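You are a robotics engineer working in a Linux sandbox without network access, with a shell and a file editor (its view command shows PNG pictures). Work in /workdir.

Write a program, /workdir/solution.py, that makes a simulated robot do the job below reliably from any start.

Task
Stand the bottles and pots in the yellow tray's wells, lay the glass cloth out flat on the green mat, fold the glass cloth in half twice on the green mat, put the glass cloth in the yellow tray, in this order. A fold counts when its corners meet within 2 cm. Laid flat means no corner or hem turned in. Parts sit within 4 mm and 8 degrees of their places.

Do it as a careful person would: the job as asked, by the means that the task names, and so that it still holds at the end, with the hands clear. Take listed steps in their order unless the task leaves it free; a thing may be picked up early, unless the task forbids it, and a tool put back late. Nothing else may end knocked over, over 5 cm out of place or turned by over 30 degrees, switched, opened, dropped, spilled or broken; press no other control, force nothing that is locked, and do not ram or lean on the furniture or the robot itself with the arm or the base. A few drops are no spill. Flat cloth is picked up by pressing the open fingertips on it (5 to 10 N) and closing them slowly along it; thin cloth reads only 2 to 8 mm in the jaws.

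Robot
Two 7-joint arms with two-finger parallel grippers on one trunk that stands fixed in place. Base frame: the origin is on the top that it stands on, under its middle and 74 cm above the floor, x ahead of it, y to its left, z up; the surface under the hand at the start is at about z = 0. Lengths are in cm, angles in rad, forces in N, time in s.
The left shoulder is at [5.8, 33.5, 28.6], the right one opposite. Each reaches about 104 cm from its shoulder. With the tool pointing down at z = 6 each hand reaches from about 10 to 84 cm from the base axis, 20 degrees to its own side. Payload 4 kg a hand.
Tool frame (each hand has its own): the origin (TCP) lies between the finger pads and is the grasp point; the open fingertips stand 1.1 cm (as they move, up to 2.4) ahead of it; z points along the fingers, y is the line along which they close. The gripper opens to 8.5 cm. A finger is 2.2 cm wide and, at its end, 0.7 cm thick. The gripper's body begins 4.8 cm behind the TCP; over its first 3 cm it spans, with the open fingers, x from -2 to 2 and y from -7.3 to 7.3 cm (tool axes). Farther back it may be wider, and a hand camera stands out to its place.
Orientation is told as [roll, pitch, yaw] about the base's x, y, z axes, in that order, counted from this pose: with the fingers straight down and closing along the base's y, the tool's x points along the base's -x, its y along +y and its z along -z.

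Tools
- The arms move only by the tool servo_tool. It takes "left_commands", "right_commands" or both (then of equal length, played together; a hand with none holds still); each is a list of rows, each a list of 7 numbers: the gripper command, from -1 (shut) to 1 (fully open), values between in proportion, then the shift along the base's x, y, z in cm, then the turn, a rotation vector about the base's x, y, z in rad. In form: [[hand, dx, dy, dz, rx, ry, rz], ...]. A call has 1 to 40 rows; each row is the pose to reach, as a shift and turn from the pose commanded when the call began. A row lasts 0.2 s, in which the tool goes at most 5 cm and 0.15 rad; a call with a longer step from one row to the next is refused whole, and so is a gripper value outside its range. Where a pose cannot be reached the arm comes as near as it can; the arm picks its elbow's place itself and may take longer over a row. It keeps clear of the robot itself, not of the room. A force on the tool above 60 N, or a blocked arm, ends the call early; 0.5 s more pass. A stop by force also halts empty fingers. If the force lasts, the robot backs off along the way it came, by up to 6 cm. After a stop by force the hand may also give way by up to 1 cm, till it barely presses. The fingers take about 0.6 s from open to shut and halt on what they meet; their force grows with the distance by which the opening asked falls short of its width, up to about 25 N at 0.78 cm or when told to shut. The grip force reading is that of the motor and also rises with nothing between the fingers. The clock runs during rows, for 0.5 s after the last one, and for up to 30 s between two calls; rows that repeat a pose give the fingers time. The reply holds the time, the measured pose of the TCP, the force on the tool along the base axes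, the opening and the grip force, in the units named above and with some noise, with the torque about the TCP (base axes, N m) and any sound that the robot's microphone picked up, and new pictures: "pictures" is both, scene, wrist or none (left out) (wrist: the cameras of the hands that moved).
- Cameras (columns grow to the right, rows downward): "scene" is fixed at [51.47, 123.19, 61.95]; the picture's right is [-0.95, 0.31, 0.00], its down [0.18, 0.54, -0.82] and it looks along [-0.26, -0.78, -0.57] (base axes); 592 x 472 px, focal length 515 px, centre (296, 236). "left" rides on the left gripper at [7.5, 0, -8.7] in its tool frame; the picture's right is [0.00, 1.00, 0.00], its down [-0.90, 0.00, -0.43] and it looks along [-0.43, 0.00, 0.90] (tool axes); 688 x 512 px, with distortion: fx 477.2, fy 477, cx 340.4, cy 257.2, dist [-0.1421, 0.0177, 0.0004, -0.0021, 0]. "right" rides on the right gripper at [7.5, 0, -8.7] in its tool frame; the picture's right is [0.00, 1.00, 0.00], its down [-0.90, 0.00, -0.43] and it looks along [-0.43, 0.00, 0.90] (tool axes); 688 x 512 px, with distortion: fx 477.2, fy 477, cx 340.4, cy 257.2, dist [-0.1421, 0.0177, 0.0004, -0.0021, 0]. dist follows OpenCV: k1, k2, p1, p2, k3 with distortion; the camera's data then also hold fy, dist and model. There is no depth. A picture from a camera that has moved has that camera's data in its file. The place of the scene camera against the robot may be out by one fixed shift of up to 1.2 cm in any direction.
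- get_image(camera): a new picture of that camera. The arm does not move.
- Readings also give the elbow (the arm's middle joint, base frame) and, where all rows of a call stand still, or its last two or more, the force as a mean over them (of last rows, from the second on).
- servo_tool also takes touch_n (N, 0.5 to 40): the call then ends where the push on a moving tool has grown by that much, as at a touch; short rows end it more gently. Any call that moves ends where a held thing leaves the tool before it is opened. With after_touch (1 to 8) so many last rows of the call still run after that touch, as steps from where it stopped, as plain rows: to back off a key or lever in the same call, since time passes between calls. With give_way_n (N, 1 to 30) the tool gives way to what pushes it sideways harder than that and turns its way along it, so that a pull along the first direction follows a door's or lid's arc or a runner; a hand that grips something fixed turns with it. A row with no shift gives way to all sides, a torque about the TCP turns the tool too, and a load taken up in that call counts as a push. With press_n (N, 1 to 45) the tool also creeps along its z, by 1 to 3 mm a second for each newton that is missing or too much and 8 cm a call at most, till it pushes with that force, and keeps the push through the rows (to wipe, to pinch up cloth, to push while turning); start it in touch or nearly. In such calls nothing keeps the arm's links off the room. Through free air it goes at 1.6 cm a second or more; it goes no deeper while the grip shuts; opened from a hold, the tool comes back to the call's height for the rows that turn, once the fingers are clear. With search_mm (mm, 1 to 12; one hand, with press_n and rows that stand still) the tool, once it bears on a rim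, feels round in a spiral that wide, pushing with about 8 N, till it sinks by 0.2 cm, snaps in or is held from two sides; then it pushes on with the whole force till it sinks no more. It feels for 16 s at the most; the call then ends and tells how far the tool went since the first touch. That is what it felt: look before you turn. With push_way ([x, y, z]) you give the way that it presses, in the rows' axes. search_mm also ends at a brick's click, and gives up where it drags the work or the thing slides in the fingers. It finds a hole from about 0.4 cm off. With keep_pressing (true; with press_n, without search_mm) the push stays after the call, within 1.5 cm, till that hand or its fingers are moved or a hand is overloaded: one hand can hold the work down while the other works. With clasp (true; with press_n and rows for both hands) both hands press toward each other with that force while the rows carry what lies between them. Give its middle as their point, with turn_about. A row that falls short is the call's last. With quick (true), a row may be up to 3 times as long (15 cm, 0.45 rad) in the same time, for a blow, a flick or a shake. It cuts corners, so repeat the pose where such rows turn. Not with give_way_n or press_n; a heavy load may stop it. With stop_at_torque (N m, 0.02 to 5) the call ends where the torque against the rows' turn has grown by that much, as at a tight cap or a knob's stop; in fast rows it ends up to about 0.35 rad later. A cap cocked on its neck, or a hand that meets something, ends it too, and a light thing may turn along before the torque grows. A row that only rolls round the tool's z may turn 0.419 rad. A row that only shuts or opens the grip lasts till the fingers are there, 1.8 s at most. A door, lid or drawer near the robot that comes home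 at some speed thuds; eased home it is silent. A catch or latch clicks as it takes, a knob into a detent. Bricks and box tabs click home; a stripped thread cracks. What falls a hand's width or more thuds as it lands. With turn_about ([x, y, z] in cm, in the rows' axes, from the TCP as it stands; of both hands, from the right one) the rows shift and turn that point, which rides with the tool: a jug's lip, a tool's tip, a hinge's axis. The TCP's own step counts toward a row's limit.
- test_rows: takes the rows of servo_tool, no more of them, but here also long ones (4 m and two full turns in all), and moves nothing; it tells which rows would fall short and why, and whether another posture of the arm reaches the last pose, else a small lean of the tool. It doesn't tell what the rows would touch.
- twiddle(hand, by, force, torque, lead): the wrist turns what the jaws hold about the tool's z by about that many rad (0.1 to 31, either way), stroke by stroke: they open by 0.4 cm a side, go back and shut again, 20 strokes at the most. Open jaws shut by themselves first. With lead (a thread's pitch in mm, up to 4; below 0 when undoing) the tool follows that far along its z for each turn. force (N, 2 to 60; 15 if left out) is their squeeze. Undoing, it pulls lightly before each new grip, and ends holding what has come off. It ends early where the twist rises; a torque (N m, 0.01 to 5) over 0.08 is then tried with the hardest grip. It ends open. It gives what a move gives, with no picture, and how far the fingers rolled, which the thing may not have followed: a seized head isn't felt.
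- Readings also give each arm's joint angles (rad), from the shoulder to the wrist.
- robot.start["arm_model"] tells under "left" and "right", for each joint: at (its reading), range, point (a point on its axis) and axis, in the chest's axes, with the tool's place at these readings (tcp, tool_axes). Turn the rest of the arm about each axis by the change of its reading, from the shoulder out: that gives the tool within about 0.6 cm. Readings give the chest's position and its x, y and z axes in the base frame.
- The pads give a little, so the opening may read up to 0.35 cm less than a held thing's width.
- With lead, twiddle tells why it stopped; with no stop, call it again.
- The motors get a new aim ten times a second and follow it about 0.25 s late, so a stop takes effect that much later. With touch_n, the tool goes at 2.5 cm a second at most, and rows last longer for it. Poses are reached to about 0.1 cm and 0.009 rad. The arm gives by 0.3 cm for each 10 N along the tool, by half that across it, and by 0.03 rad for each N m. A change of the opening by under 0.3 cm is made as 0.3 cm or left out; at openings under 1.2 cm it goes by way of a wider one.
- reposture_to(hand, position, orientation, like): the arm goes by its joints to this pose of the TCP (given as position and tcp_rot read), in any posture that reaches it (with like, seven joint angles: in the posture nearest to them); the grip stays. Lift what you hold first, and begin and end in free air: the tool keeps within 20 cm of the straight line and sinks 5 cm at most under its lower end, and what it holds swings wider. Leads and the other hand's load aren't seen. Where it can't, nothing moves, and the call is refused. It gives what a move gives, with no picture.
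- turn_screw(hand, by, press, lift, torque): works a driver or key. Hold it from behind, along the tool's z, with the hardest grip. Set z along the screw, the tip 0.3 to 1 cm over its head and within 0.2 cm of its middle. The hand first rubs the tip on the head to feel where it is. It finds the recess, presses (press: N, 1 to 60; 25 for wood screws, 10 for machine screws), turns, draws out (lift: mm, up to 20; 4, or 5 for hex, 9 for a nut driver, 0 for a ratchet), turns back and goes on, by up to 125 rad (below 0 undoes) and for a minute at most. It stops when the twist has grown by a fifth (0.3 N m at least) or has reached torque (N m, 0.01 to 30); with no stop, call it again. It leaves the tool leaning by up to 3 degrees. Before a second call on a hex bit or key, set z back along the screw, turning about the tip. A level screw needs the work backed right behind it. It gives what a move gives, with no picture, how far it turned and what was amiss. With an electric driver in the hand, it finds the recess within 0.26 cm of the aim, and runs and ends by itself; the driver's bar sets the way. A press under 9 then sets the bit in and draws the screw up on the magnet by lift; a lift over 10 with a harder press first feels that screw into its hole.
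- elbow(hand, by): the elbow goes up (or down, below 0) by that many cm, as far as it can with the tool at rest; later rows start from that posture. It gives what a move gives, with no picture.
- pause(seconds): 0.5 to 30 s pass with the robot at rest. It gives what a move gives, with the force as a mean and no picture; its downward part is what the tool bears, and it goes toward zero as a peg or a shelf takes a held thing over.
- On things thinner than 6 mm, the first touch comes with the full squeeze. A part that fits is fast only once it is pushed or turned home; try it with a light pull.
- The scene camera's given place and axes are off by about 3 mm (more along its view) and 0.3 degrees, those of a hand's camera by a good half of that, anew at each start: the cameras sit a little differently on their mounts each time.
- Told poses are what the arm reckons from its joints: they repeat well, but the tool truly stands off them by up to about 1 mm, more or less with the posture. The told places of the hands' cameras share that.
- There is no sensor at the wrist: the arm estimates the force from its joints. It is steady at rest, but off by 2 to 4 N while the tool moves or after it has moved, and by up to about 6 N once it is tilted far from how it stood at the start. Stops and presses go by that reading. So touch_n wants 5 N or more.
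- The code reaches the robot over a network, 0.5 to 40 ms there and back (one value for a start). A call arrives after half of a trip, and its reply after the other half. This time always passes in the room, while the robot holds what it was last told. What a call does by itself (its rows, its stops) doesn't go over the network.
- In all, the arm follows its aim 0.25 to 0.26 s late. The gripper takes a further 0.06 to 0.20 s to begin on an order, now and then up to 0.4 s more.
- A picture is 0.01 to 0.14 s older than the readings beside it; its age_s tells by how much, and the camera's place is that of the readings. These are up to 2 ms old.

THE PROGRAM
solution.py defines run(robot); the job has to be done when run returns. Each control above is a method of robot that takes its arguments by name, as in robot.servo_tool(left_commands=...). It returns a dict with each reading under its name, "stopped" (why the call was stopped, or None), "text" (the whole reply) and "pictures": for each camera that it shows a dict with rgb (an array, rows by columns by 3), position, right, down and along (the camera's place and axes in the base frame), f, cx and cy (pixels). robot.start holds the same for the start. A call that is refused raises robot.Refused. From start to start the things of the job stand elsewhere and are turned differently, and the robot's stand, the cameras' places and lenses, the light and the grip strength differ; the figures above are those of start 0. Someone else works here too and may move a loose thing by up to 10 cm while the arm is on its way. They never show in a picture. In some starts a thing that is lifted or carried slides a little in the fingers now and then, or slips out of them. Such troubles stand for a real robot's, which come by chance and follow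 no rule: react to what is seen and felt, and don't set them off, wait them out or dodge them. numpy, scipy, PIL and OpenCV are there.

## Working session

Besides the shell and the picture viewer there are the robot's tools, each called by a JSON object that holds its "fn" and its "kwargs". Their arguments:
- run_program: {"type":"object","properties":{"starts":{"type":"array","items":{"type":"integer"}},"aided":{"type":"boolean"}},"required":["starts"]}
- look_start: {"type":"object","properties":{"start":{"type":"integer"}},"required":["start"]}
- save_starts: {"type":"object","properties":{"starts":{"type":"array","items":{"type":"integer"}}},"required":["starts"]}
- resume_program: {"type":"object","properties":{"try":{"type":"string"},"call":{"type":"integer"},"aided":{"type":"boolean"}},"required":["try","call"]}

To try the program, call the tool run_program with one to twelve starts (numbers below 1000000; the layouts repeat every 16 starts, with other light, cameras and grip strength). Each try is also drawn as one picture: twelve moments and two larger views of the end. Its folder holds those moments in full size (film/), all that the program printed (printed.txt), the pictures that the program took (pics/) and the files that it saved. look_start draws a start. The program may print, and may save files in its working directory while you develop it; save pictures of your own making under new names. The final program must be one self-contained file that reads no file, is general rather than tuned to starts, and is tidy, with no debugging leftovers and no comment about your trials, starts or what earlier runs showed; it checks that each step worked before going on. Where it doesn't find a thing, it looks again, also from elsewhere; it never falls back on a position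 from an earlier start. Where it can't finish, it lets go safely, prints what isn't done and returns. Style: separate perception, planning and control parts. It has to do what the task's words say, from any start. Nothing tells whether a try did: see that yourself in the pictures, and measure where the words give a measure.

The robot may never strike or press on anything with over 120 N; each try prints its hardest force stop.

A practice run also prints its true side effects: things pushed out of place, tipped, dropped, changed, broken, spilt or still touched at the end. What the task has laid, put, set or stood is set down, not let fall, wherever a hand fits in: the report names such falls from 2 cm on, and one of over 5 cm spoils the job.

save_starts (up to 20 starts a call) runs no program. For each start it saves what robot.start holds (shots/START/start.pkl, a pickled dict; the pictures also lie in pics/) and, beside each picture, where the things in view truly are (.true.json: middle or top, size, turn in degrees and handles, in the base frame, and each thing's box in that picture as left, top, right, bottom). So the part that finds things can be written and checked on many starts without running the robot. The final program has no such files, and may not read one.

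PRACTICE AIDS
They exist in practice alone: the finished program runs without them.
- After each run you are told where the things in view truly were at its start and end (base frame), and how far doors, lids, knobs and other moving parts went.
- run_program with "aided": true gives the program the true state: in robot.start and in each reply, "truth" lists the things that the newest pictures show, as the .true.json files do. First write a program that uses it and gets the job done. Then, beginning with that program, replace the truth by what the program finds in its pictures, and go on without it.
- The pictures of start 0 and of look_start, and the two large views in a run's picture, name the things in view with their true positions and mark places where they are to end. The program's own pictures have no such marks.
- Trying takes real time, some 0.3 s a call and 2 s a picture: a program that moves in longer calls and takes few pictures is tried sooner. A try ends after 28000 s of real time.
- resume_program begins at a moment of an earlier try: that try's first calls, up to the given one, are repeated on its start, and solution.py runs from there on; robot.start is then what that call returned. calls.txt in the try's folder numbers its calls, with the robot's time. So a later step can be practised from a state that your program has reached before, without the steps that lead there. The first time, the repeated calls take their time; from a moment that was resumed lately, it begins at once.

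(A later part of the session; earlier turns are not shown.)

```bash
cd /workdir; cat src/80_job_cloth* src/90_run*
```

```text
# ======================================================================================
# The job: the cloth
# ======================================================================================

FOLDED_SIZES = ((CLOTH_SIDE, CLOTH_SIDE), (CLOTH_SIDE / 2, CLOTH_SIDE), (CLOTH_SIDE / 2, CLOTH_SIDE / 2))


PINCH_FORCE = 7


def shifted(pose, by):
    return pose[0] + at(by), pose[1]


class Folder:
    """Spreads, folds and stows the cloth."""

    def __init__(self, scout):
        self.scout, self.rig, self.room = scout, scout.rig, scout.room
        self.expected = None
        self.folds = 0        # how many folds the cloth should have by now
        self.creases = {}     # number of a fold: the side to which its crease was laid
        self.best_area, self.stale = 0.0, 0
        self.ironed = []      # the corners that were stroked since the cloth was last laid

    def look_at_cloth(self):
        """The cloth's outline from a view centred on it."""
        room, guess = self.room, self.expected
        self.scout.park('right')
        if guess is None:
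            guess = room.cloth.centre if room.cloth else room.mat.to_base((5, -35))
        for spot in [guess] + self.scout.search_spots(guess):
            for _ in range(3):
                view = self.scout.overview(np.minimum(spot - [6, 0], [room.bench_edge - 22, np.inf]), 58, 0.28)
                cloth = find_cloth(view, room.cloth_ground, spot)
                if cloth is None:
                    break
                room.cloth, self.expected = cloth, None
                if (cloth.sure | (cloth.points[:, 0] > room.bench_edge - 1.2)).mean() > 0.98 or norm(cloth.centre - spot) < 3:
                    return cloth
                spot = cloth.centre
        raise Trouble('the cloth is not to be seen')

    def look_closely(self, hand, grip):
        """How far the hand's own camera shows the pinch's place from where it was planned."""
        cloth = find_cloth(self.rig.look(hand), self.room.cloth_ground, grip.xy, 12.0)
        if cloth is not None and grip.edge is None and cloth.lies_like(self.room.cloth):
            return np.zeros(2)
        xy = cloth and grip.edge and cloth.locate(grip.edge, 2.2)
        if xy is None:
            raise Trouble('the cloth is no longer where it lay')
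        return xy - grip.edge.xy

    def reach_for(self, parts):
        """Brings the open fingertips to just over the cloth; gives each hand's shift from its plan."""
        rig = self.rig
        if 'left' not in parts:
            self.scout.park('left')
        down = {hand: pinching_pose(self.room, part.grip, part.hold) for hand, part in parts.items()}
        for hand in sorted(parts):
            rig.travel(hand, at_safe_height(backed(down[hand], 8)), None)
        rig.move({hand: [backed(pose, 8)] for hand, pose in down.items()}, opening=max(part.grip.opening for part in parts.values()))
        shifts = {hand: self.look_closely(hand, part.grip) for hand, part in parts.items()}
        rig.move({hand: [raised(shifted(pose, shifts[hand]), 3.5)] for hand, pose in down.items()})
        rig.try_move({hand: [raised(shifted(pose, shifts[hand]), 0.5)] for hand, pose in down.items()}, speed=5, touch_n=8)
        return shifts

    def stroke(self, steps, closings, force):
        """Presses the fingertips down and takes them through steps of (opening, shift along the closing)."""
        rig = self.rig
        rig.send({hand: [(backed(shifted(rig.aim[hand], way * closing), min(0, fingertip_reach(opening) - fingertip_reach(steps[0][0]))), opening)
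                         for opening, way in steps] for hand, closing in closings.items()}, press_n=force, push_way=[0, 0, -1])

    def pinch(self, parts):
        """Closes the pressed fingertips slowly along the cloth, so that a ridge rises between them.
        Tells whether each hand has it."""
        grip = next(iter(parts.values())).grip
        shares = np.r_[0, 0, np.linspace(0, 1, 1 + int(grip.opening / 0.45)), 1, 1, 1]
        self.stroke([((1 - s) * grip.opening, s * grip.slide) for s in shares], {hand: part.grip.closing for hand, part in parts.items()}, PINCH_FORCE)
        return min(map(self.rig.opening, parts)) > 0.08

    def unpinch(self, parts):
        """Opens the pressed fingertips, which draws the ridge flat again, and strokes an edge outward."""
        grip = next(iter(parts.values())).grip
        closings = {hand: self.rig.aim[hand][1][:2, 1] * np.sign(left_of(direction(part.hold.yaw)) @ part.grip.closing)
                    for hand, part in parts.items()}
        steps = [(s * grip.opening, -s * grip.slide) for s in np.r_[0, 0, np.linspace(0, 1, 1 + int(grip.opening / 0.65))]]
        self.stroke(steps + [(grip.opening, -grip.slide - s * SMOOTHING * (grip.slide > 0 and self.folds == 0)) for s in (0.25, 0.5, 0.75, 1, 1)], closings, 5)

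    def iron(self, parts):
        """Strokes one fingertip out over a corner while the other holds the cloth."""
        self.reach_for(parts)
        (hand, part), = parts.items()
        openings = np.linspace(part.grip.opening, IRONING, 11)[[0, 0, *range(11), 10, 10]]
        self.stroke([(opening, (part.grip.opening - opening) / 2) for opening in openings], {hand: part.grip.closing}, 6)
        self.let_go([hand])

    def follow(self, paths, speed):
        """Moves the hands along their paths, and on to the end if the cloth slips from one of them."""
        rig = self.rig
        for _ in range(3):
            if rig.try_move(paths, speed):
                return
            done = np.argmin(sum(norm(np.array([pose[0] for pose in poses]) - rig.aim[hand][0]) for hand, poses in paths.items()))
            paths = {hand: poses[min(done + 1, len(poses) - 1):] for hand, poses in paths.items()}
        raise Trouble('the hands were held up with the cloth')

    def let_go(self, hands):
        rig = self.rig
        if any(rig.asked[hand] < RELEASE_OPENING for hand in hands):
            rig.fingers(hands, [1.2, RELEASE_OPENING, RELEASE_OPENING])
        rig.try_move({hand: [backed(rig.aim[hand], 5)] for hand in hands}, speed=8)

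    def perform(self, plan, speed):
        """Pinches the cloth, takes it along the planned way and lets it go."""
        if plan is None:
            raise Trouble('the hands find no way with the cloth')
        parts, goal = plan
        shifts = self.reach_for(parts)
        try:
            if not self.pinch(parts):
                self.unpinch(parts)
                raise Trouble('the cloth is not in the fingers')
            self.rig.try_move({hand: [raised(self.rig.aim[hand], 2)] for hand in parts}, speed=5)
            if min(map(self.rig.opening, parts)) < 0.08 or self.rig.state['stopped']:
                self.rig.try_move({hand: [raised(part.poses[0], -2.5)] for hand, part in parts.items()}, speed=5)
                self.unpinch(parts)
                raise Trouble('the cloth slid out of the fingers')
            self.expected = goal.to_base((CLOTH_SIDE / 3, 0))
            self.follow({hand: [shifted(pose, shifts[hand]) for pose in part.poses] for hand, part in parts.items()}, speed)
            if all(part.grip.edge for part in parts.values()):
                self.unpinch(parts)
        finally:
            self.let_go(list(parts))

    def spread(self, cloth):
        self.stale = 0 if cloth.area > min(self.best_area + 20, 0.92 * CLOTH_SIDE ** 2) else self.stale + 1
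        self.ironed = []
        self.best_area = max(self.best_area, cloth.area)
        pickups = hem_pickups(cloth)[:8] + far_pickups(cloth)[:3] + tip_pickups(cloth)
        if self.stale > 2:
            self.best_area, self.stale, pickups = 0.0, 0, tip_pickups(cloth)
        elif self.stale > 1:
            pickups = pickups[1:] + pickups[:1]
        self.perform(plan_spreading(self.room, pickups), 14)

    def fold(self, plan):
        self.folds += 1
        if plan is not None:
            self.creases[self.folds] = -direction(plan[1].yaw)
        self.perform(plan, 9)

    def folds_seen(self, shape):
        """How many good folds a shape shows, of those that were made: 0 for the flat cloth, or None."""
        for folds in range(self.folds + 1):
            excess = np.sort(shape.size) - FOLDED_SIZES[folds]
            if excess.min() > -0.7 and excess.max() < 1.3 and shape.misfit < 1.3 + 1.2 * (folds == 0) and shape.blunt.max() < 1.6 + 2.0 * (folds == 0):
                return folds
        return None

    def lies_on_mat(self, shape):
        mat = self.room.mat
        unavoidable = max(0.0, mat.to_local(flat_places(self.room)[0].origin)[0] + CLOTH_SIDE - MAT_SIDE / 2)
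        return box_distance(mat.to_local(shape.corners), MAT_SIDE / 2).max() < unavoidable + 2.0

    def advance(self):
        """Looks at the cloth and does the next thing that it needs. Tells whether it lies in the tray."""
        room, cloth = self.room, self.look_at_cloth()
        shape = cloth.as_rectangle(room.bench_edge)
        folds = self.folds_seen(shape)
        self.folds = folds or 0
        if folds == 2:
            self.scout.find_the_tray()
            room.cloth = cloth
            if box_distance(room.tray.to_local(shape.corners) - RECESS_AT, RECESS_SIDE / 2).max() < 0.3:
                return True
            self.perform(plan_stow(room, shape, self.creases[2]), 9)
        elif folds == 1:
            self.fold(plan_second_fold(room, shape, self.creases[1]))
        elif folds == 0 and self.lies_on_mat(shape):
            bunched = [corner for corner, blunt in zip(shape.corners, shape.blunt)
                       if blunt > 0.75 and sum(norm(corner - done) < 5 for done in self.ironed) < 1 + (blunt > 1.1)]
            parts = next(filter(None, (plan_ironing(room, cloth, corner) for corner in bunched)), None)
            if parts:
                self.ironed.append(next(iter(parts.values())).grip.edge.xy)
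                self.iron(parts)
            elif shape.blunt.max() < 1.2 and shape.misfit < 1.2:
                self.fold(plan_first_fold(room, shape))
            else:
                self.spread(cloth)
        else:
            self.spread(cloth)
        return False


# ======================================================================================
# The job as a whole
# ======================================================================================

def persist(step, recover, tries):
    """Repeats a step till it tells that it is done."""
    for _ in range(tries):
        try:
            if step():
                return True
        except Trouble as trouble:
            print(f'{trouble}; looking again')
            try:
                recover()
            except Trouble as trouble:
                print(trouble)
    return False


def run(robot):
    scout = Scout(Rig(robot))
    packer, folder = Packer(scout), Folder(scout)
    stages = [('finding the mat and the tray', scout.look_round, 4),
              ('standing the bottles and pots in their wells', packer.advance, 24),
              ('spreading, folding and stowing the cloth', folder.advance, 40)]
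    for done, (_, step, tries) in enumerate(stages):
        if not persist(step, packer.recover, tries):
            print('not done:', '; '.join(stage[0] for stage in stages[done:]))
            return
    print('done')
```

```bash
cd /workdir; cat src/35_cloth_perception* src/60_control*; cat dev/harness.py dev/xlib.py dev/build.sh dev/ed.py; cat dev/t_full.py dev/t_var.py dev/x5.py
```

```text
Tip = namedtuple('Tip', 'xy inward angle square hems')
Rectangle = namedtuple('Rectangle', 'frame size corners misfit blunt')


class Cloth:
    """The cloth's outline from above, anticlockwise, with its tips. A square tip is a true corner;
    its hems are the two straight edges that leave it, as (direction, length)."""

    STEP = 0.2

    def __init__(self, border, free):
        lengths = np.r_[0, np.cumsum(norm(np.diff(border, axis=0, append=border[:1])))]
        where = np.searchsorted(lengths, np.arange(0, lengths[-1], self.STEP / 4), 'right') - 1
        points, self.sure = gaussian_filter1d(border[where], 3, axis=0, mode='wrap')[::4], free[where[::4]]
        if cross2(points, np.roll(points, -1, 0)).sum() < 0:
            points, self.sure = points[::-1], self.sure[::-1]
        wedges = cross2(points, np.roll(points, -1, 0))
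        self.points, self.area = points, wedges.sum() / 2
        self.centre = wedges @ (points + np.roll(points, -1, 0)) / (6 * self.area)
        ahead, behind = (np.roll(points, round(k / self.STEP), 0) - points for k in (-2.5, 2.5))
        angles = np.arctan2(cross2(ahead, behind), (ahead * behind).sum(1)) % (2 * np.pi)
        self.tips = [self.tip_at(i) for i in np.flatnonzero(angles < 2.45)
                     if angles[i] <= angles[self.stretch(i, -2, 2)].min() and self.sure[self.stretch(i, -2.5, 2.5)].all()]
        self.corners = [tip for tip in self.tips if tip.square]

    def stretch(self, i, start, end):
        step = 1 if end > start else -1
        return (i + np.arange(round(start / self.STEP), round(end / self.STEP) + step, step)) % len(self.points)

    def tip_at(self, i):
        (p, d, bent_ahead), (q, e, bent_behind) = (fit_line(self.points[self.stretch(i, 0.6 * s, 4.5 * s)]) for s in (1, -1))
        apex, angle = lines_meet(p, d, q, e), np.arctan2(cross2(d, e), d @ e) % (2 * np.pi)
        blunt = norm(self.points[self.stretch(i, -1, 1)] - apex).min()
        square = abs(angle - np.pi / 2) < 0.22 and blunt < 0.55 and max(bent_ahead, bent_behind) < 0.22
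        hems = []
        for s, along in ((1, d), (-1, e)):
            edge = self.points[self.stretch(i, s, s * CLOTH_SIDE)] - apex
            astray = np.r_[np.abs(cross2(edge, along)) > 0.4 + 0.08 * np.abs(edge @ along), True]
            hems.append((along, 1 + self.STEP * np.argmax(astray)))
        return Tip(apex if square else self.points[i], unit(d + e), angle, square, hems)

    def as_rectangle(self, bench_edge):
        """The rectangle that fits the outline best: its frame, its sizes, and the outline's distance
        from it at worst and at each corner. A flat cloth's front hem may be cut off at the bench's edge."""
        points = self.points[self.sure]
        centre, size, degrees = cv2.minAreaRect(self.points.astype(np.float32))
        cut_off = min(size) > CLOTH_SIDE - 3 and np.mean(self.points[:, 0] > bench_edge - 0.9) > 0.05

        def misfit(v):
            return np.r_[box_distance(Frame(v[:2], v[2]).to_local(points), v[3:] / 2), cut_off * 3 * (v[3] - v[4])]

        fit = least_squares(misfit, [*centre, np.radians(degrees), *size], loss='soft_l1', f_scale=0.2)
        quarters = round(fit.x[2] / (np.pi / 2))
        frame, size = Frame(fit.x[:2], fit.x[2] - quarters * np.pi / 2), np.roll(fit.x[3:], quarters)
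        corners = frame.to_base(size / 2 * [(-1, -1), (1, -1), (1, 1), (-1, 1)])
        blunt = [self.distance(np.minimum(corner, [bench_edge - 0.3, np.inf])) for corner in corners]
        return Rectangle(frame, size, corners, np.abs(fit.fun[:-1]).max(), np.array(blunt))

    def nearest(self, xy):
        return self.points[np.argmin(norm(self.points - xy))]

    def facing(self, way, least):
        """The clearly seen points at which the outline faces that way."""
        along = np.roll(self.points, -3, 0) - np.roll(self.points, 3, 0)
        return self.points[self.sure & (cross2(way, along) > least * norm(along))]

    def locate(self, edge, within):
        """Where this outline has an edge that was seen before, or None."""
        found = [tip.xy for tip in self.tips if edge.is_tip and norm(tip.xy - edge.xy) < within and tip.inward @ edge.inward > 0.7] \
            or [xy for xy in self.facing(-edge.inward, 0.3) if norm(xy - edge.xy) < within]
        return min(found, key=lambda xy: norm(xy - edge.xy), default=None)

    def lies_like(self, earlier):
        """Whether the clearly seen part of this outline keeps to an earlier one."""
        return self.sure.sum() > 20 and np.median([abs(earlier.distance(xy)) for xy in self.points[self.sure][::3]]) < 0.8

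    def distance(self, xy):
        """Below zero inside the outline."""
        return -cv2.pointPolygonTest(self.points.astype(np.float32), (float(xy[0]), float(xy[1])), True)


def cloth_patch(colour, seen, grid):
    """The largest pale patch, with the blue stripe that crosses it."""
    redder, bluer, brighter = np.moveaxis(colour, -1, 0)
    pale = seen & (redder > 0.16) & (redder < 0.5) & (woodiness(colour) < 0.45) & (brighter > -0.7)
    core = largest_patch(cv2.morphologyEx(pale.astype(np.uint8), cv2.MORPH_OPEN, grid.disc(0.6)))
    if not core.any():
        return core
    light = np.median(brighter[core > 0])
    stripe = seen & (bluer > 0.22) & (redder <= 0.2) & (brighter > light - 0.45)
    broad = cv2.morphologyEx(pale.astype(np.uint8), cv2.MORPH_OPEN, grid.disc(0.4))
    stripe &= cv2.morphologyEx(broad, cv2.MORPH_CLOSE, grid.disc(0.8)) > 0
    body = largest_patch(cv2.morphologyEx(broad | stripe, cv2.MORPH_CLOSE, grid.disc(0.3)))
    fringe = (cv2.dilate(body.astype(np.uint8), grid.disc(0.6)) > 0) & pale & (brighter > light - 0.35)
    return largest_patch(cv2.morphologyEx((body | fringe).astype(np.uint8), cv2.MORPH_OPEN, grid.disc(0.1))) > 0


def find_cloth(view, cloth_ground, centre, reach=45.0):
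    """The cloth as the picture shows it on the part of the bench where it can lie, or None."""
    grid = Grid.around(centre, reach, 0.1)
    colour, seen = view.top_map(grid, MAT_TOP + 0.1)
    seen &= cloth_ground(grid.xy)
    patch = cloth_patch(colour, seen, grid)
    if patch.sum() * grid.step ** 2 < min(60, 0.1 * reach ** 2):
        return None
    return Cloth(*border_of(patch, seen, grid))

# ======================================================================================
# Control
# ======================================================================================

ROW_TIME = 0.2


def grip_command(opening):
    return float(np.clip(2 * opening / OPEN - 1, -1, 1))


class Rig:
    """The robot: moves in absolute poses, and pictures with the robot's own parts masked."""

    def __init__(self, robot):
        self.robot, self.state = robot, robot.start
        self.arms = {hand: Arm(robot.start, hand) for hand in HANDS}
        self.room = Room(self.arms)
        self.aim = {hand: self.pose(hand) for hand in HANDS}
        self.asked = {hand: 0.0 if self.opening(hand) < 1 else self.opening(hand) for hand in HANDS}
        self.mount_error = {hand: np.zeros(6) for hand in HANDS}
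        self.mat_colour = dict.fromkeys(HANDS, USUAL_MAT_COLOUR)

    def pose(self, hand):
        axes = Rotation.from_euler('xyz', self.state[hand + '_tcp_rot']).as_matrix() @ FINGERS_DOWN
        return np.array(self.state[hand + '_position'], float), axes

    def joints(self, hand):
        return np.array(self.state[hand + '_joint angles'], float)

    def opening(self, hand):
        return float(self.state[hand + '_opening'])

    def look(self, hand, target=None):
        """A picture in which the robot is masked, but for the parts that lie beyond the target."""
        view = View(self.robot.get_image(camera=hand)['pictures'][hand], self.mount_error[hand])
        view.hide(placed(finger_balls(self.opening(hand)) + [0, 0, 0, 0.2], self.pose(hand)))
        for name, arm in self.arms.items():
            view.hide(arm.column_balls(), np.inf if target is None else norm(target - view.eye))
            view.hide(arm.link_balls(self.joints(name)) if name == hand else arm.balls(self.joints(name), self.opening(name)))
        green = view.green_colour()
        if green is not None:
            self.mat_colour[hand] = green
        view.balance(self.mat_colour[hand])
        return view

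    def send(self, rows, **options):
        """One call: rows is {hand: [(pose, opening), ...]}. Tells whether it ran to its end."""
        commands = {hand + '_commands': [[grip_command(opening), *map(float, pose[0] - self.aim[hand][0]),
                                          *map(float, turn_between(self.aim[hand][1], pose[1]))]
                                         for pose, opening in steps] for hand, steps in rows.items()}
        try:
            self.state = self.robot.servo_tool(**commands, **options)
        except self.robot.Refused as why:
            raise Trouble(f'a move was refused ({why})')
        arrived = not self.state['stopped']
        for hand, steps in rows.items():
            goal, self.asked[hand] = steps[-1]
            position, axes = self.pose(hand)
            miss = norm(position - goal[0])
            if 'press_n' not in options and (miss > 0.8 or norm(turn_between(axes, goal[1])) > 0.06):
                arrived = False
            self.aim[hand] = goal if arrived and miss < 0.15 else (position, axes)
        return arrived

    def play(self, rows, **options):
        """Any number of rows, in as many calls as they need."""
        while len(next(iter(rows.values()))):
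            count = min(40, *[sum(np.cumprod([norm(turn_between(self.aim[hand][1], pose[1])) < 2.6 for pose, _ in steps]))
                              for hand, steps in rows.items()])
            if not self.send({hand: steps[:count] for hand, steps in rows.items()}, **options):
                return False
            rows = {hand: steps[count:] for hand, steps in rows.items()}
        return True

    def try_move(self, paths, speed=20.0, opening=None, **options):
        """Moves each hand through its poses, all hands in step. Tells whether they arrived."""
        rows, now = {hand: [] for hand in paths}, dict(self.aim)
        for goals in zip(*paths.values()):
            legs = {hand: (now[hand], goal) for hand, goal in zip(paths, goals)}
            count = max(len(between(*leg, speed * ROW_TIME, 0.13)) for leg in legs.values())
            for hand, (start, goal) in legs.items():
                spin = turn_between(start[1], goal[1])
                rows[hand] += [((start[0] + s * (goal[0] - start[0]), Rotation.from_rotvec(s * spin).as_matrix() @ start[1]),
                                self.asked[hand] if opening is None else opening) for s in np.arange(1, count + 1) / count]
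                now[hand] = goal
        return self.play(rows, **options)

    def move(self, paths, speed=20.0, opening=None, **options):
        if not self.try_move(paths, speed, opening, **options):
            raise Trouble(f'a hand did not get there ({self.state["stopped"] or "out of reach"})')

    def shift(self, hands, by, speed=20.0, opening=None):
        self.move({hand: [(self.aim[hand][0] + by, self.aim[hand][1])] for hand in hands}, speed, opening)

    def fingers(self, hands, openings, **options):
        """Takes the fingers through the openings, one to a row, with the hands at rest."""
        return self.send({hand: [(self.aim[hand], opening) for opening in openings] for hand in hands}, **options)

    def rise(self, hand, opening=None):
        if self.aim[hand][0][2] < SAFE_HEIGHT - 1:
            self.try_move({hand: [at_safe_height(self.aim[hand])]}, opening=opening)

    def roll(self, hand, by):
        position, axes = self.aim[hand]
        steps = np.linspace(0, by, 2 + int(abs(by) / 0.38))[1:]
        self.play({hand: [((position, axes @ turn(UP, step)), self.asked[hand]) for step in steps]})

    def swing_is_clear(self, hand, start, end):
        other = HANDS[hand == HANDS[0]]
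        return self.room.swing_is_clear(hand, start, end, self.arms[other].balls(self.joints(other), self.opening(other)))

    def way_is_clear(self, hand, pose):
        joints = self.arms[hand].posture(at_safe_height(pose))
        return joints is not None and self.swing_is_clear(hand, self.joints(hand), joints)

    def reposture(self, hand, joints):
        """One leg of a swing; by plain rows where the robot finds no way of its own."""
        arm, now = self.arms[hand], self.joints(hand)
        position, axes = arm.forward(joints)[0]
        angles = Rotation.from_matrix(axes @ FINGERS_DOWN).as_euler('xyz')
        try:
            self.state = self.robot.reposture_to(hand=hand, position=position.tolist(), orientation=angles.tolist(), like=joints.tolist())
            self.aim[hand] = self.pose(hand)
        except self.robot.Refused:
            if self.swing_is_clear(hand, now, joints):
                self.try_move({hand: [arm.forward(step)[0] for step in np.linspace(now, joints, 9)[1:]]})
        if norm(self.aim[hand][0] - position) > 1:
            raise Trouble(f'the {hand} arm found no way')

    def swing(self, hand, joints):
        """Goes straight to a posture, in legs that keep the tool near a straight line."""
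        arm, now = self.arms[hand], self.joints(hand)
        rolled = np.r_[now[:6], joints[6]]
        if abs(joints[6] - now[6]) > 1 and self.swing_is_clear(hand, now, rolled) and self.swing_is_clear(hand, rolled, joints):
            self.roll(hand, (joints[6] - now[6]) * np.sign(arm.pivots[6] @ arm.tool[1][:, 2]))
        for step in np.linspace(self.joints(hand), joints, 2 + int(np.abs(joints - now)[:6].max() / 1.2))[1:]:
            self.reposture(hand, step)

    def travel(self, hand, pose, opening=OPEN):
        """Takes a hand up, over by its joints, and down to the pose. With no opening it keeps its grip."""
        high = at_safe_height(pose)
        joints = self.arms[hand].posture(high)
        if joints is None:
            raise Trouble(f'the {hand} arm cannot reach {np.round(pose[0])}')
        self.rise(hand)
        if not self.swing_is_clear(hand, self.joints(hand), joints):
            for end in (self.joints(hand), joints):
                self.swing(hand, np.r_[0.6 * end[0], 0.25, 0, 1.4, 0, 1.2, end[6]])
        self.swing(hand, joints)
        if pose[0][2] < high[0][2] or (opening is not None and abs(self.opening(hand) - opening) > 0.3):
            self.move({hand: [pose]}, opening=opening)



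# ---------------------------------------------------------------- development harness
import builtins as _bi, time as _time, traceback as _tb, pickle as _pk
np.set_printoptions(precision=2, suppress=True, linewidth=200)
_LOG = open('log.txt', 'a'); _T0 = _time.time(); _S = {'t': 0, 'n': 0, 'truth': {}, 'k': 0}
def log(*a):
    _bi.print('[%3d %.0f/%.0f]' % (_S['n'], _S['t'], _time.time() - _T0), *a, file=_LOG, flush=True)
_ARM = {'left': {'at': [-0.42132, 0.4482, 0.39008, 1.32279, -0.16773, 1.40237, -2.33717], 'range': [[-3.05433, 3.05433], [-2.19911, 2.19911], [-3.05433, 3.05433], [0.03491, 2.53073], [-3.05433, 3.05433], [-2.04204, 2.04204], [-3.05433, 3.05433]], 'point': [[6.0, 33.0, -12.83], [5.78, 33.49, 0.0], [13.84, 37.8, 18.96], [22.6, 41.08, 37.82], [37.29, 55.44, 34.23], [44.55, 62.95, 32.46], [44.56, 62.94, 15.71]], 'axis': [[0.0, 0.0, -1.0], [-0.409, 0.9125, 0.0], [0.3954, 0.1772, 0.9012], [-0.6909, 0.7039, 0.1648], [0.6837, 0.7103, -0.1672], [-0.7204, 0.6935, 0.0002], [0.0001, 0.0004, -1.0]], 'slides': [False, False, False, False, False, False, False], 'tcp': [44.56, 62.95, 1.51], 'tool_axes': [[-1.0, 0.0001, -0.0001], [0.0001, 1.0, 0.0004], [0.0001, 0.0004, -1.0]]}, 'right': {'at': [0.8861, 0.40108, 0.05637, 1.23325, -0.02129, 1.50639, 2.30872], 'range': [[-3.05433, 3.05433], [-2.19911, 2.19911], [-3.05433, 3.05433], [0.03491, 2.53073], [-3.05433, 3.05433], [-2.04204, 2.04204], [-3.05433, 3.05433]], 'point': [[6.0, -33.0, -12.83], [6.42, -33.34, 0.0], [12.11, -27.38, 19.37], [16.83, -20.59, 38.73], [30.35, -4.77, 37.4], [37.45, 3.06, 36.73], [37.47, 3.08, 19.99]], 'axis': [[0.0, 0.0, 1.0], [-0.7746, 0.6325, 0.0], [-0.2469, -0.3024, -0.9206], [-0.7405, 0.6717, -0.022], [-0.6715, -0.7383, 0.063], [-0.7398, 0.6728, -0.0008], [-0.0016, -0.0005, 1.0]], 'slides':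 [False, False, False, False, False, False, False], 'tcp': [37.49, 3.09, 5.78], 'tool_axes': [[-1.0, 0.0002, -0.0016], [0.0002, 1.0, 0.0005], [0.0016, 0.0005, -1.0]]}}
class Spy:
    def __init__(self, robot):
        self.r = robot; self.start = robot.start; self.Refused = robot.Refused
        self.note(robot.start)
        _S['key'] = round(truth('hardener bottle').get('centre', [0, 0])[1] * 10)
        self.resumed = robot.start.get('time', 0) > 1
        if 'arm_model' not in self.start: self.start = dict(self.start, arm_model=_ARM)
    def note(self, r):
        _S['t'] = r.get('time', _S['t'])
        if 'left_joint angles' in r: _S['joints'] = r['left_joint angles'], r['right_joint angles']
        if isinstance(r.get('truth'), list):
            for t in r['truth']:
                _S['truth'][t['name'] + ('_top' if 'top' in t else '')] = t
    def __getattr__(self, name):
        def call(**kw):
            try:
                r = getattr(self.r, name)(**kw)
            except self.r.Refused as e:
                log('REFUSED', name, e, kw if name != 'servo_tool' else '', _S.get('joints')); raise
            if name != 'test_rows': _S['n'] += 1
            self.note(r)
            extra = [l for l in r['text'].split('\n') if any(w in l for w in ('reach', 'sound', 'heard', 'left the', 'search', 'felt', 'slid', 'slip'))]
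            if r.get('stopped') or extra:
                log('  .', name, str(r.get('stopped'))[:95], ' | '.join(extra)[:200], r.get('left_position'), r.get('right_position'))
            return r
        return call
def truth(name):
    return _S['truth'].get(name, {})
def _short(v):
    if isinstance(v, Container): return v.name
    if isinstance(v, Frame): return 'F(%s %.3f)' % (v.origin, v.yaw)
    if isinstance(v, View): return 'view'
    if callable(v): return 'f'
    if isinstance(v, Cloth): return 'cloth'
    if isinstance(v, np.ndarray): return str(v) if v.size < 9 else 'arr'
    if isinstance(v, (float, np.floating)): return '%.2f' % v
    if isinstance(v, (tuple, list, set)): return '(' + ', '.join(_short(x) for x in list(v)[:6]) + ')'
    if isinstance(v, dict): return '{' + ', '.join('%s: %s' % (_short(k), _short(x)) for k, x in v.items()) + '}'
    return str(v)[:100]
def trace(owner, name, skip=0, after=None):
    f = owner[name] if isinstance(owner, dict) else getattr(owner, name)
    def g(*a, **k):
        try:
            r = f(*a, **k)
        except Trouble as e:
            log(name, 'TROUBLE', e); raise
        log(name, _short(a[skip:]), '->', _short(r), after(a, r) if after else '')
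        return r
    if isinstance(owner, dict): owner[name] = g
    else: setattr(owner, name, g)
_look = Rig.look
def _spy_look(self, hand, target=None):
    v = _look(self, hand, target)
    _S['k'] += 1; v.k = _S['k']
    ok, clear = cv2.imencode('.png', v.clear)
    ok, rgb = cv2.imencode('.png', v.rgb)
    _pk.dump(dict(rgb=rgb, clear=clear, axes=v.axes, eye=v.eye, focal=v.focal, centre=v.centre, dist=v.dist, mat_colour=self.mat_colour[hand], n=_S['n'], hand=hand,
                  truth=dict(_S['truth']), poses={h: self.pose(h) for h in HANDS}, openings={h: self.opening(h) for h in HANDS}, mat=self.room.mat and (self.room.mat.origin, self.room.mat.yaw), edge=self.room.bench_edge), open('v%03d.pkl' % v.k, 'wb'))
    return v
Rig.look = _spy_look
G = globals()
for n in ('find_mat', 'find_tray', 'mount_error_from'): trace(G, n, 1)
trace(G, 'plan_holds', 1)
for n in ('take', 'insert', 'put_aside', 'bring_out'):
    trace(Packer, n, 1, lambda a, r: (a[0].rig.opening('left'), a[0].rig.pose('left')[0], [(truth(k.name).get('centre'), truth(k.name).get('tilt')) for k in a if isinstance(k, Container)]))
def cloth_truth():
    t = truth('glass cloth'); return (t.get('lies_open'), t.get('own_corners'))
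trace(Folder, 'look_at_cloth', 1, lambda a, r: ('v%d' % _S['k'], int(r.area), len(r.corners), _short(tuple(r.as_rectangle(a[0].room.bench_edge))[:2] + tuple(r.as_rectangle(a[0].room.bench_edge))[3:]), cloth_truth()))
trace(Folder, 'look_closely', 3, lambda a, r: 'v%d' % _S['k'])
_plan_lay = plan_lay
def plan_lay(room, pickup, goals, rim=0.0):
    t = _time.time(); r = _plan_lay(room, pickup, goals, rim)
    log('PICKUP', pickup.name.replace(' ', '_'), bool(r), [g[0].xy for g in pickup.grips], r and _short(r[1]), '%.1fs' % (_time.time() - t))
    return r
def snap(rig, hand, tag):
    rig.look(hand)
    log('SNAP', 'v%d' % _S['k'], tag, rig.opening(hand), rig.pose(hand)[0], cloth_truth())
_perform = Folder.perform
def _spy_perform(self, plan, *a, **k):
    if plan: log('PERFORM', {h: (_short(p.grip.xy), _short(p.hold), _short(p.poses[-1][0]), _short(p.poses[-1][1][:2, 2])) for h, p in plan[0].items()})
    return _perform(self, plan, *a, **k)
Folder.perform = _spy_perform
_pinch = Folder.pinch
def _spy_pinch(self, parts):
    try: return _pinch(self, parts)
    finally:
        log('PINCH', [self.rig.opening(h) for h in parts])
        if SNAPS:
            for h in parts: snap(self.rig, h, 'pinched-' + h[0])
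Folder.pinch = _spy_pinch
_unpinch = Folder.unpinch
def _spy_unpinch(self, parts):
    if SNAPS:
        for h in parts: snap(self.rig, h, 'landed-' + h[0])
    _unpinch(self, parts)
Folder.unpinch = _spy_unpinch
_persist = persist
def print(*a): log('TROUBLE' if 'done' not in str(a[0]) else 'NOTE', *a)
def persist(step, recover, tries):
    if step.__qualname__.startswith('Folder'): log('BEGUN'); tries = CLOTH_TRIES
    return _persist(step, recover, tries)
CLOTH_TRIES = 40
_run = run
def run(robot):
    try: _run(Spy(robot))
    except Exception: log(_tb.format_exc())
trace(Scout, 'check_wells', 1, lambda a, r: (len(a[0].packed), [(truth(k.name).get('centre'), truth(k.name).get('tilt')) for k in CONTAINERS]))
def resumed(robot, mat, mount=(0, 0, 0)):
    spy = Spy(robot); scout = Scout(Rig(spy)); room = scout.room
    room.mat = Frame(np.array(mat, float), 0); room.bench_edge = mat[0] + 24; room.tray = Frame(np.array(mat) + [5, 34.5], 0)
    room.board_votes[[i for i, p in enumerate(BOARD_PLACES) if abs(p.origin[0] + 26.1) < .3 and p.origin[1] == 2 and p.yaw == 0][0]] = 1
    scout.packed = set(CONTAINERS)
    for k in CONTAINERS: room.standing[k] = room.well_foot(k)
    scout.rig.mount_error['left'] = np.r_[mount, 0, 0, 0][:6]
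    log('BEGUN')
    return scout

def gaps():
    c = np.array(truth('glass cloth').get('own_corners', np.zeros((4, 3))))
    return np.sort(cdist(c, c)[np.triu_indices(4, 1)]), c[:, 2]
_let_go = Folder.let_go
def _spy_let_go(self, hands):
    _let_go(self, hands)
    if SNAPS:
        for h in hands: snap(self.rig, h, 'risen-' + h[0])
Folder.let_go = _spy_let_go
SNAPS = False
trace(Folder, 'folds_seen', 9, lambda a, r: 'gaps %s z %s' % gaps())

_iron = Folder.iron
def _spy_iron(self, parts):
    log('IRON', {h: (_short(p.grip.xy), _short(p.hold)) for h, p in parts.items()}); _iron(self, parts)
Folder.iron = _spy_iron
import os as _os, re as _re
_m = _re.search(r'start(\d+)', _os.getcwd()); START = int(_m.group(1)) if _m else -1
def corners(rig, tag='', hand='left'):
    rig.look(hand)
    c = np.array(truth('glass cloth')['own_corners'])
    log('SNAP', 'v%d' % _S['k'], tag or '-', rig.opening(hand), ' '.join('(%.1f,%.1f,%.1f)' % tuple(p) for p in c))
    return c
def scene(rig, tag):
    cv2.imwrite('scene_%s.png' % tag, rig.robot.get_image(camera='scene')['pictures']['scene']['rgb'][..., ::-1])
def do_cloth(folder, n):
    for k in range(n):
        try:
            if folder.advance(): log('DONE'); return
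        except Trouble as e:
            log('TROUBLE', e)
    folder.look_at_cloth()
#!/bin/bash
cd /workdir
if [ -z "$1" ]; then cat src/*.py > solution.py; else cat src/*.py dev/harness.py dev/xlib.py dev/$1.py > solution.py; fi
cat src/*.py > dev/sol.py
python3 -m py_compile solution.py && python3 dev/fake.py | grep -v '\[\]$' | grep -v "\['STEP', 'yaw'\]" | cut -c1-200; date
def sub(f,a,b):
    s=open(f).read(); assert s.count(a)>=1,(f,a); open(f,'w').write(s.replace(a,b,1))
def cut(f,a,b,new):
    s=open(f).read(); i=s.index(a); j=s.index(b,i) if b else len(s); open(f,'w').write(s[:i]+new+s[j:])
HD,GE,PE,CP,PL,P,CT,JC,J,H,X=['/workdir/'+f for f in ('src/10_head.py','src/20_geometry.py','src/30_perception.py','src/35_cloth_perception.py','src/40_planning.py','src/50_cloth_planning.py','src/60_control.py','src/70_job_containers.py','src/80_job_cloth.py','dev/harness.py','dev/xlib.py')]
CLOTH_TRIES = 10
CLOTH_TRIES = 13
def _vary():
    global MARGIN, PINCH_FORCE, STOW
    key = _S['key']
    k = {569: 0, 732: 1, 695: 2, 848: 3, 678: 4, 628: 5, 686: 6, 681: 7}.get(key, key)
    MARGIN = (1.1, 1.9)[k % 2]; PINCH_FORCE = 8
    STOW = (('along', 5.0, 1.2), ('tall', 8.0, 1.0))[k // 2 % 2]
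    log('NOTE', k, MARGIN, STOW)
_advance = Folder.advance
def _adv(self):
    if not hasattr(self, 'varied'): self.varied = True; _vary()
    return _advance(self)
_adv.__qualname__ = 'Folder.advance'
Folder.advance = _adv
def run(robot):
    try:
        scout = resumed(robot, (23.5, 38), (0.1, 0.13, -0.45)); f = Folder(scout); rig, room = f.rig, f.room
        cloth = f.look_at_cloth(); C = np.array(truth('glass cloth')['own_corners']); shape = cloth.as_rectangle(room.bench_edge)
        def state(tag, hand):
            rig.look(hand); c = np.array(truth('glass cloth')['own_corners'])
            log('SNAP', 'v%d' % _S['k'], tag, ' '.join('(%.1f,%.1f,%.1f)' % tuple(p) for p in c))
        for i, plan in ((0, (0, 6, 20)), (1, (-1, -1, 12))):
            corner = min(shape.corners, key=lambda c: norm(c - C[i, :2]))
            parts = plan_ironing(room, cloth, corner); (hand, part), = parts.items()
            f.reach_for(parts); start = rig.aim[hand]; cl = {hand: part.grip.closing}
            for T in plan:
                rig.move({hand: [raised(start, 3)]}, opening=1.3); rig.move({hand: [start]}, speed=6)
                if T < 0:
                    o = np.linspace(1.3, 8, 36)[[0, 0, *range(36), 35]]
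                    f.stroke([(x, (1.3 - x) / 2) for x in o], cl, 10)
                else:
                    o = np.linspace(1.3, 5.5, 8)[[0, 0, *range(8), 7, 7]]
                    rig.send({hand: [(backed(shifted(rig.aim[hand], (1.3 - x) / 2 * cl[hand]), fingertip_reach(x) - fingertip_reach(1.3)), x) for x in o]}, press_n=7, push_way=[0, 0, -1], keep_pressing=True)
                    state('on%d' % T, hand)
                    if T: rig.robot.pause(seconds=T)
                rig.move({hand: [raised(rig.aim[hand], 3)]}, speed=8); rig.move({hand: [raised(start, 5)]}, opening=8)
                state('c%d-T%d' % (i, T), hand)
    except Exception: log(_tb.format_exc())
```

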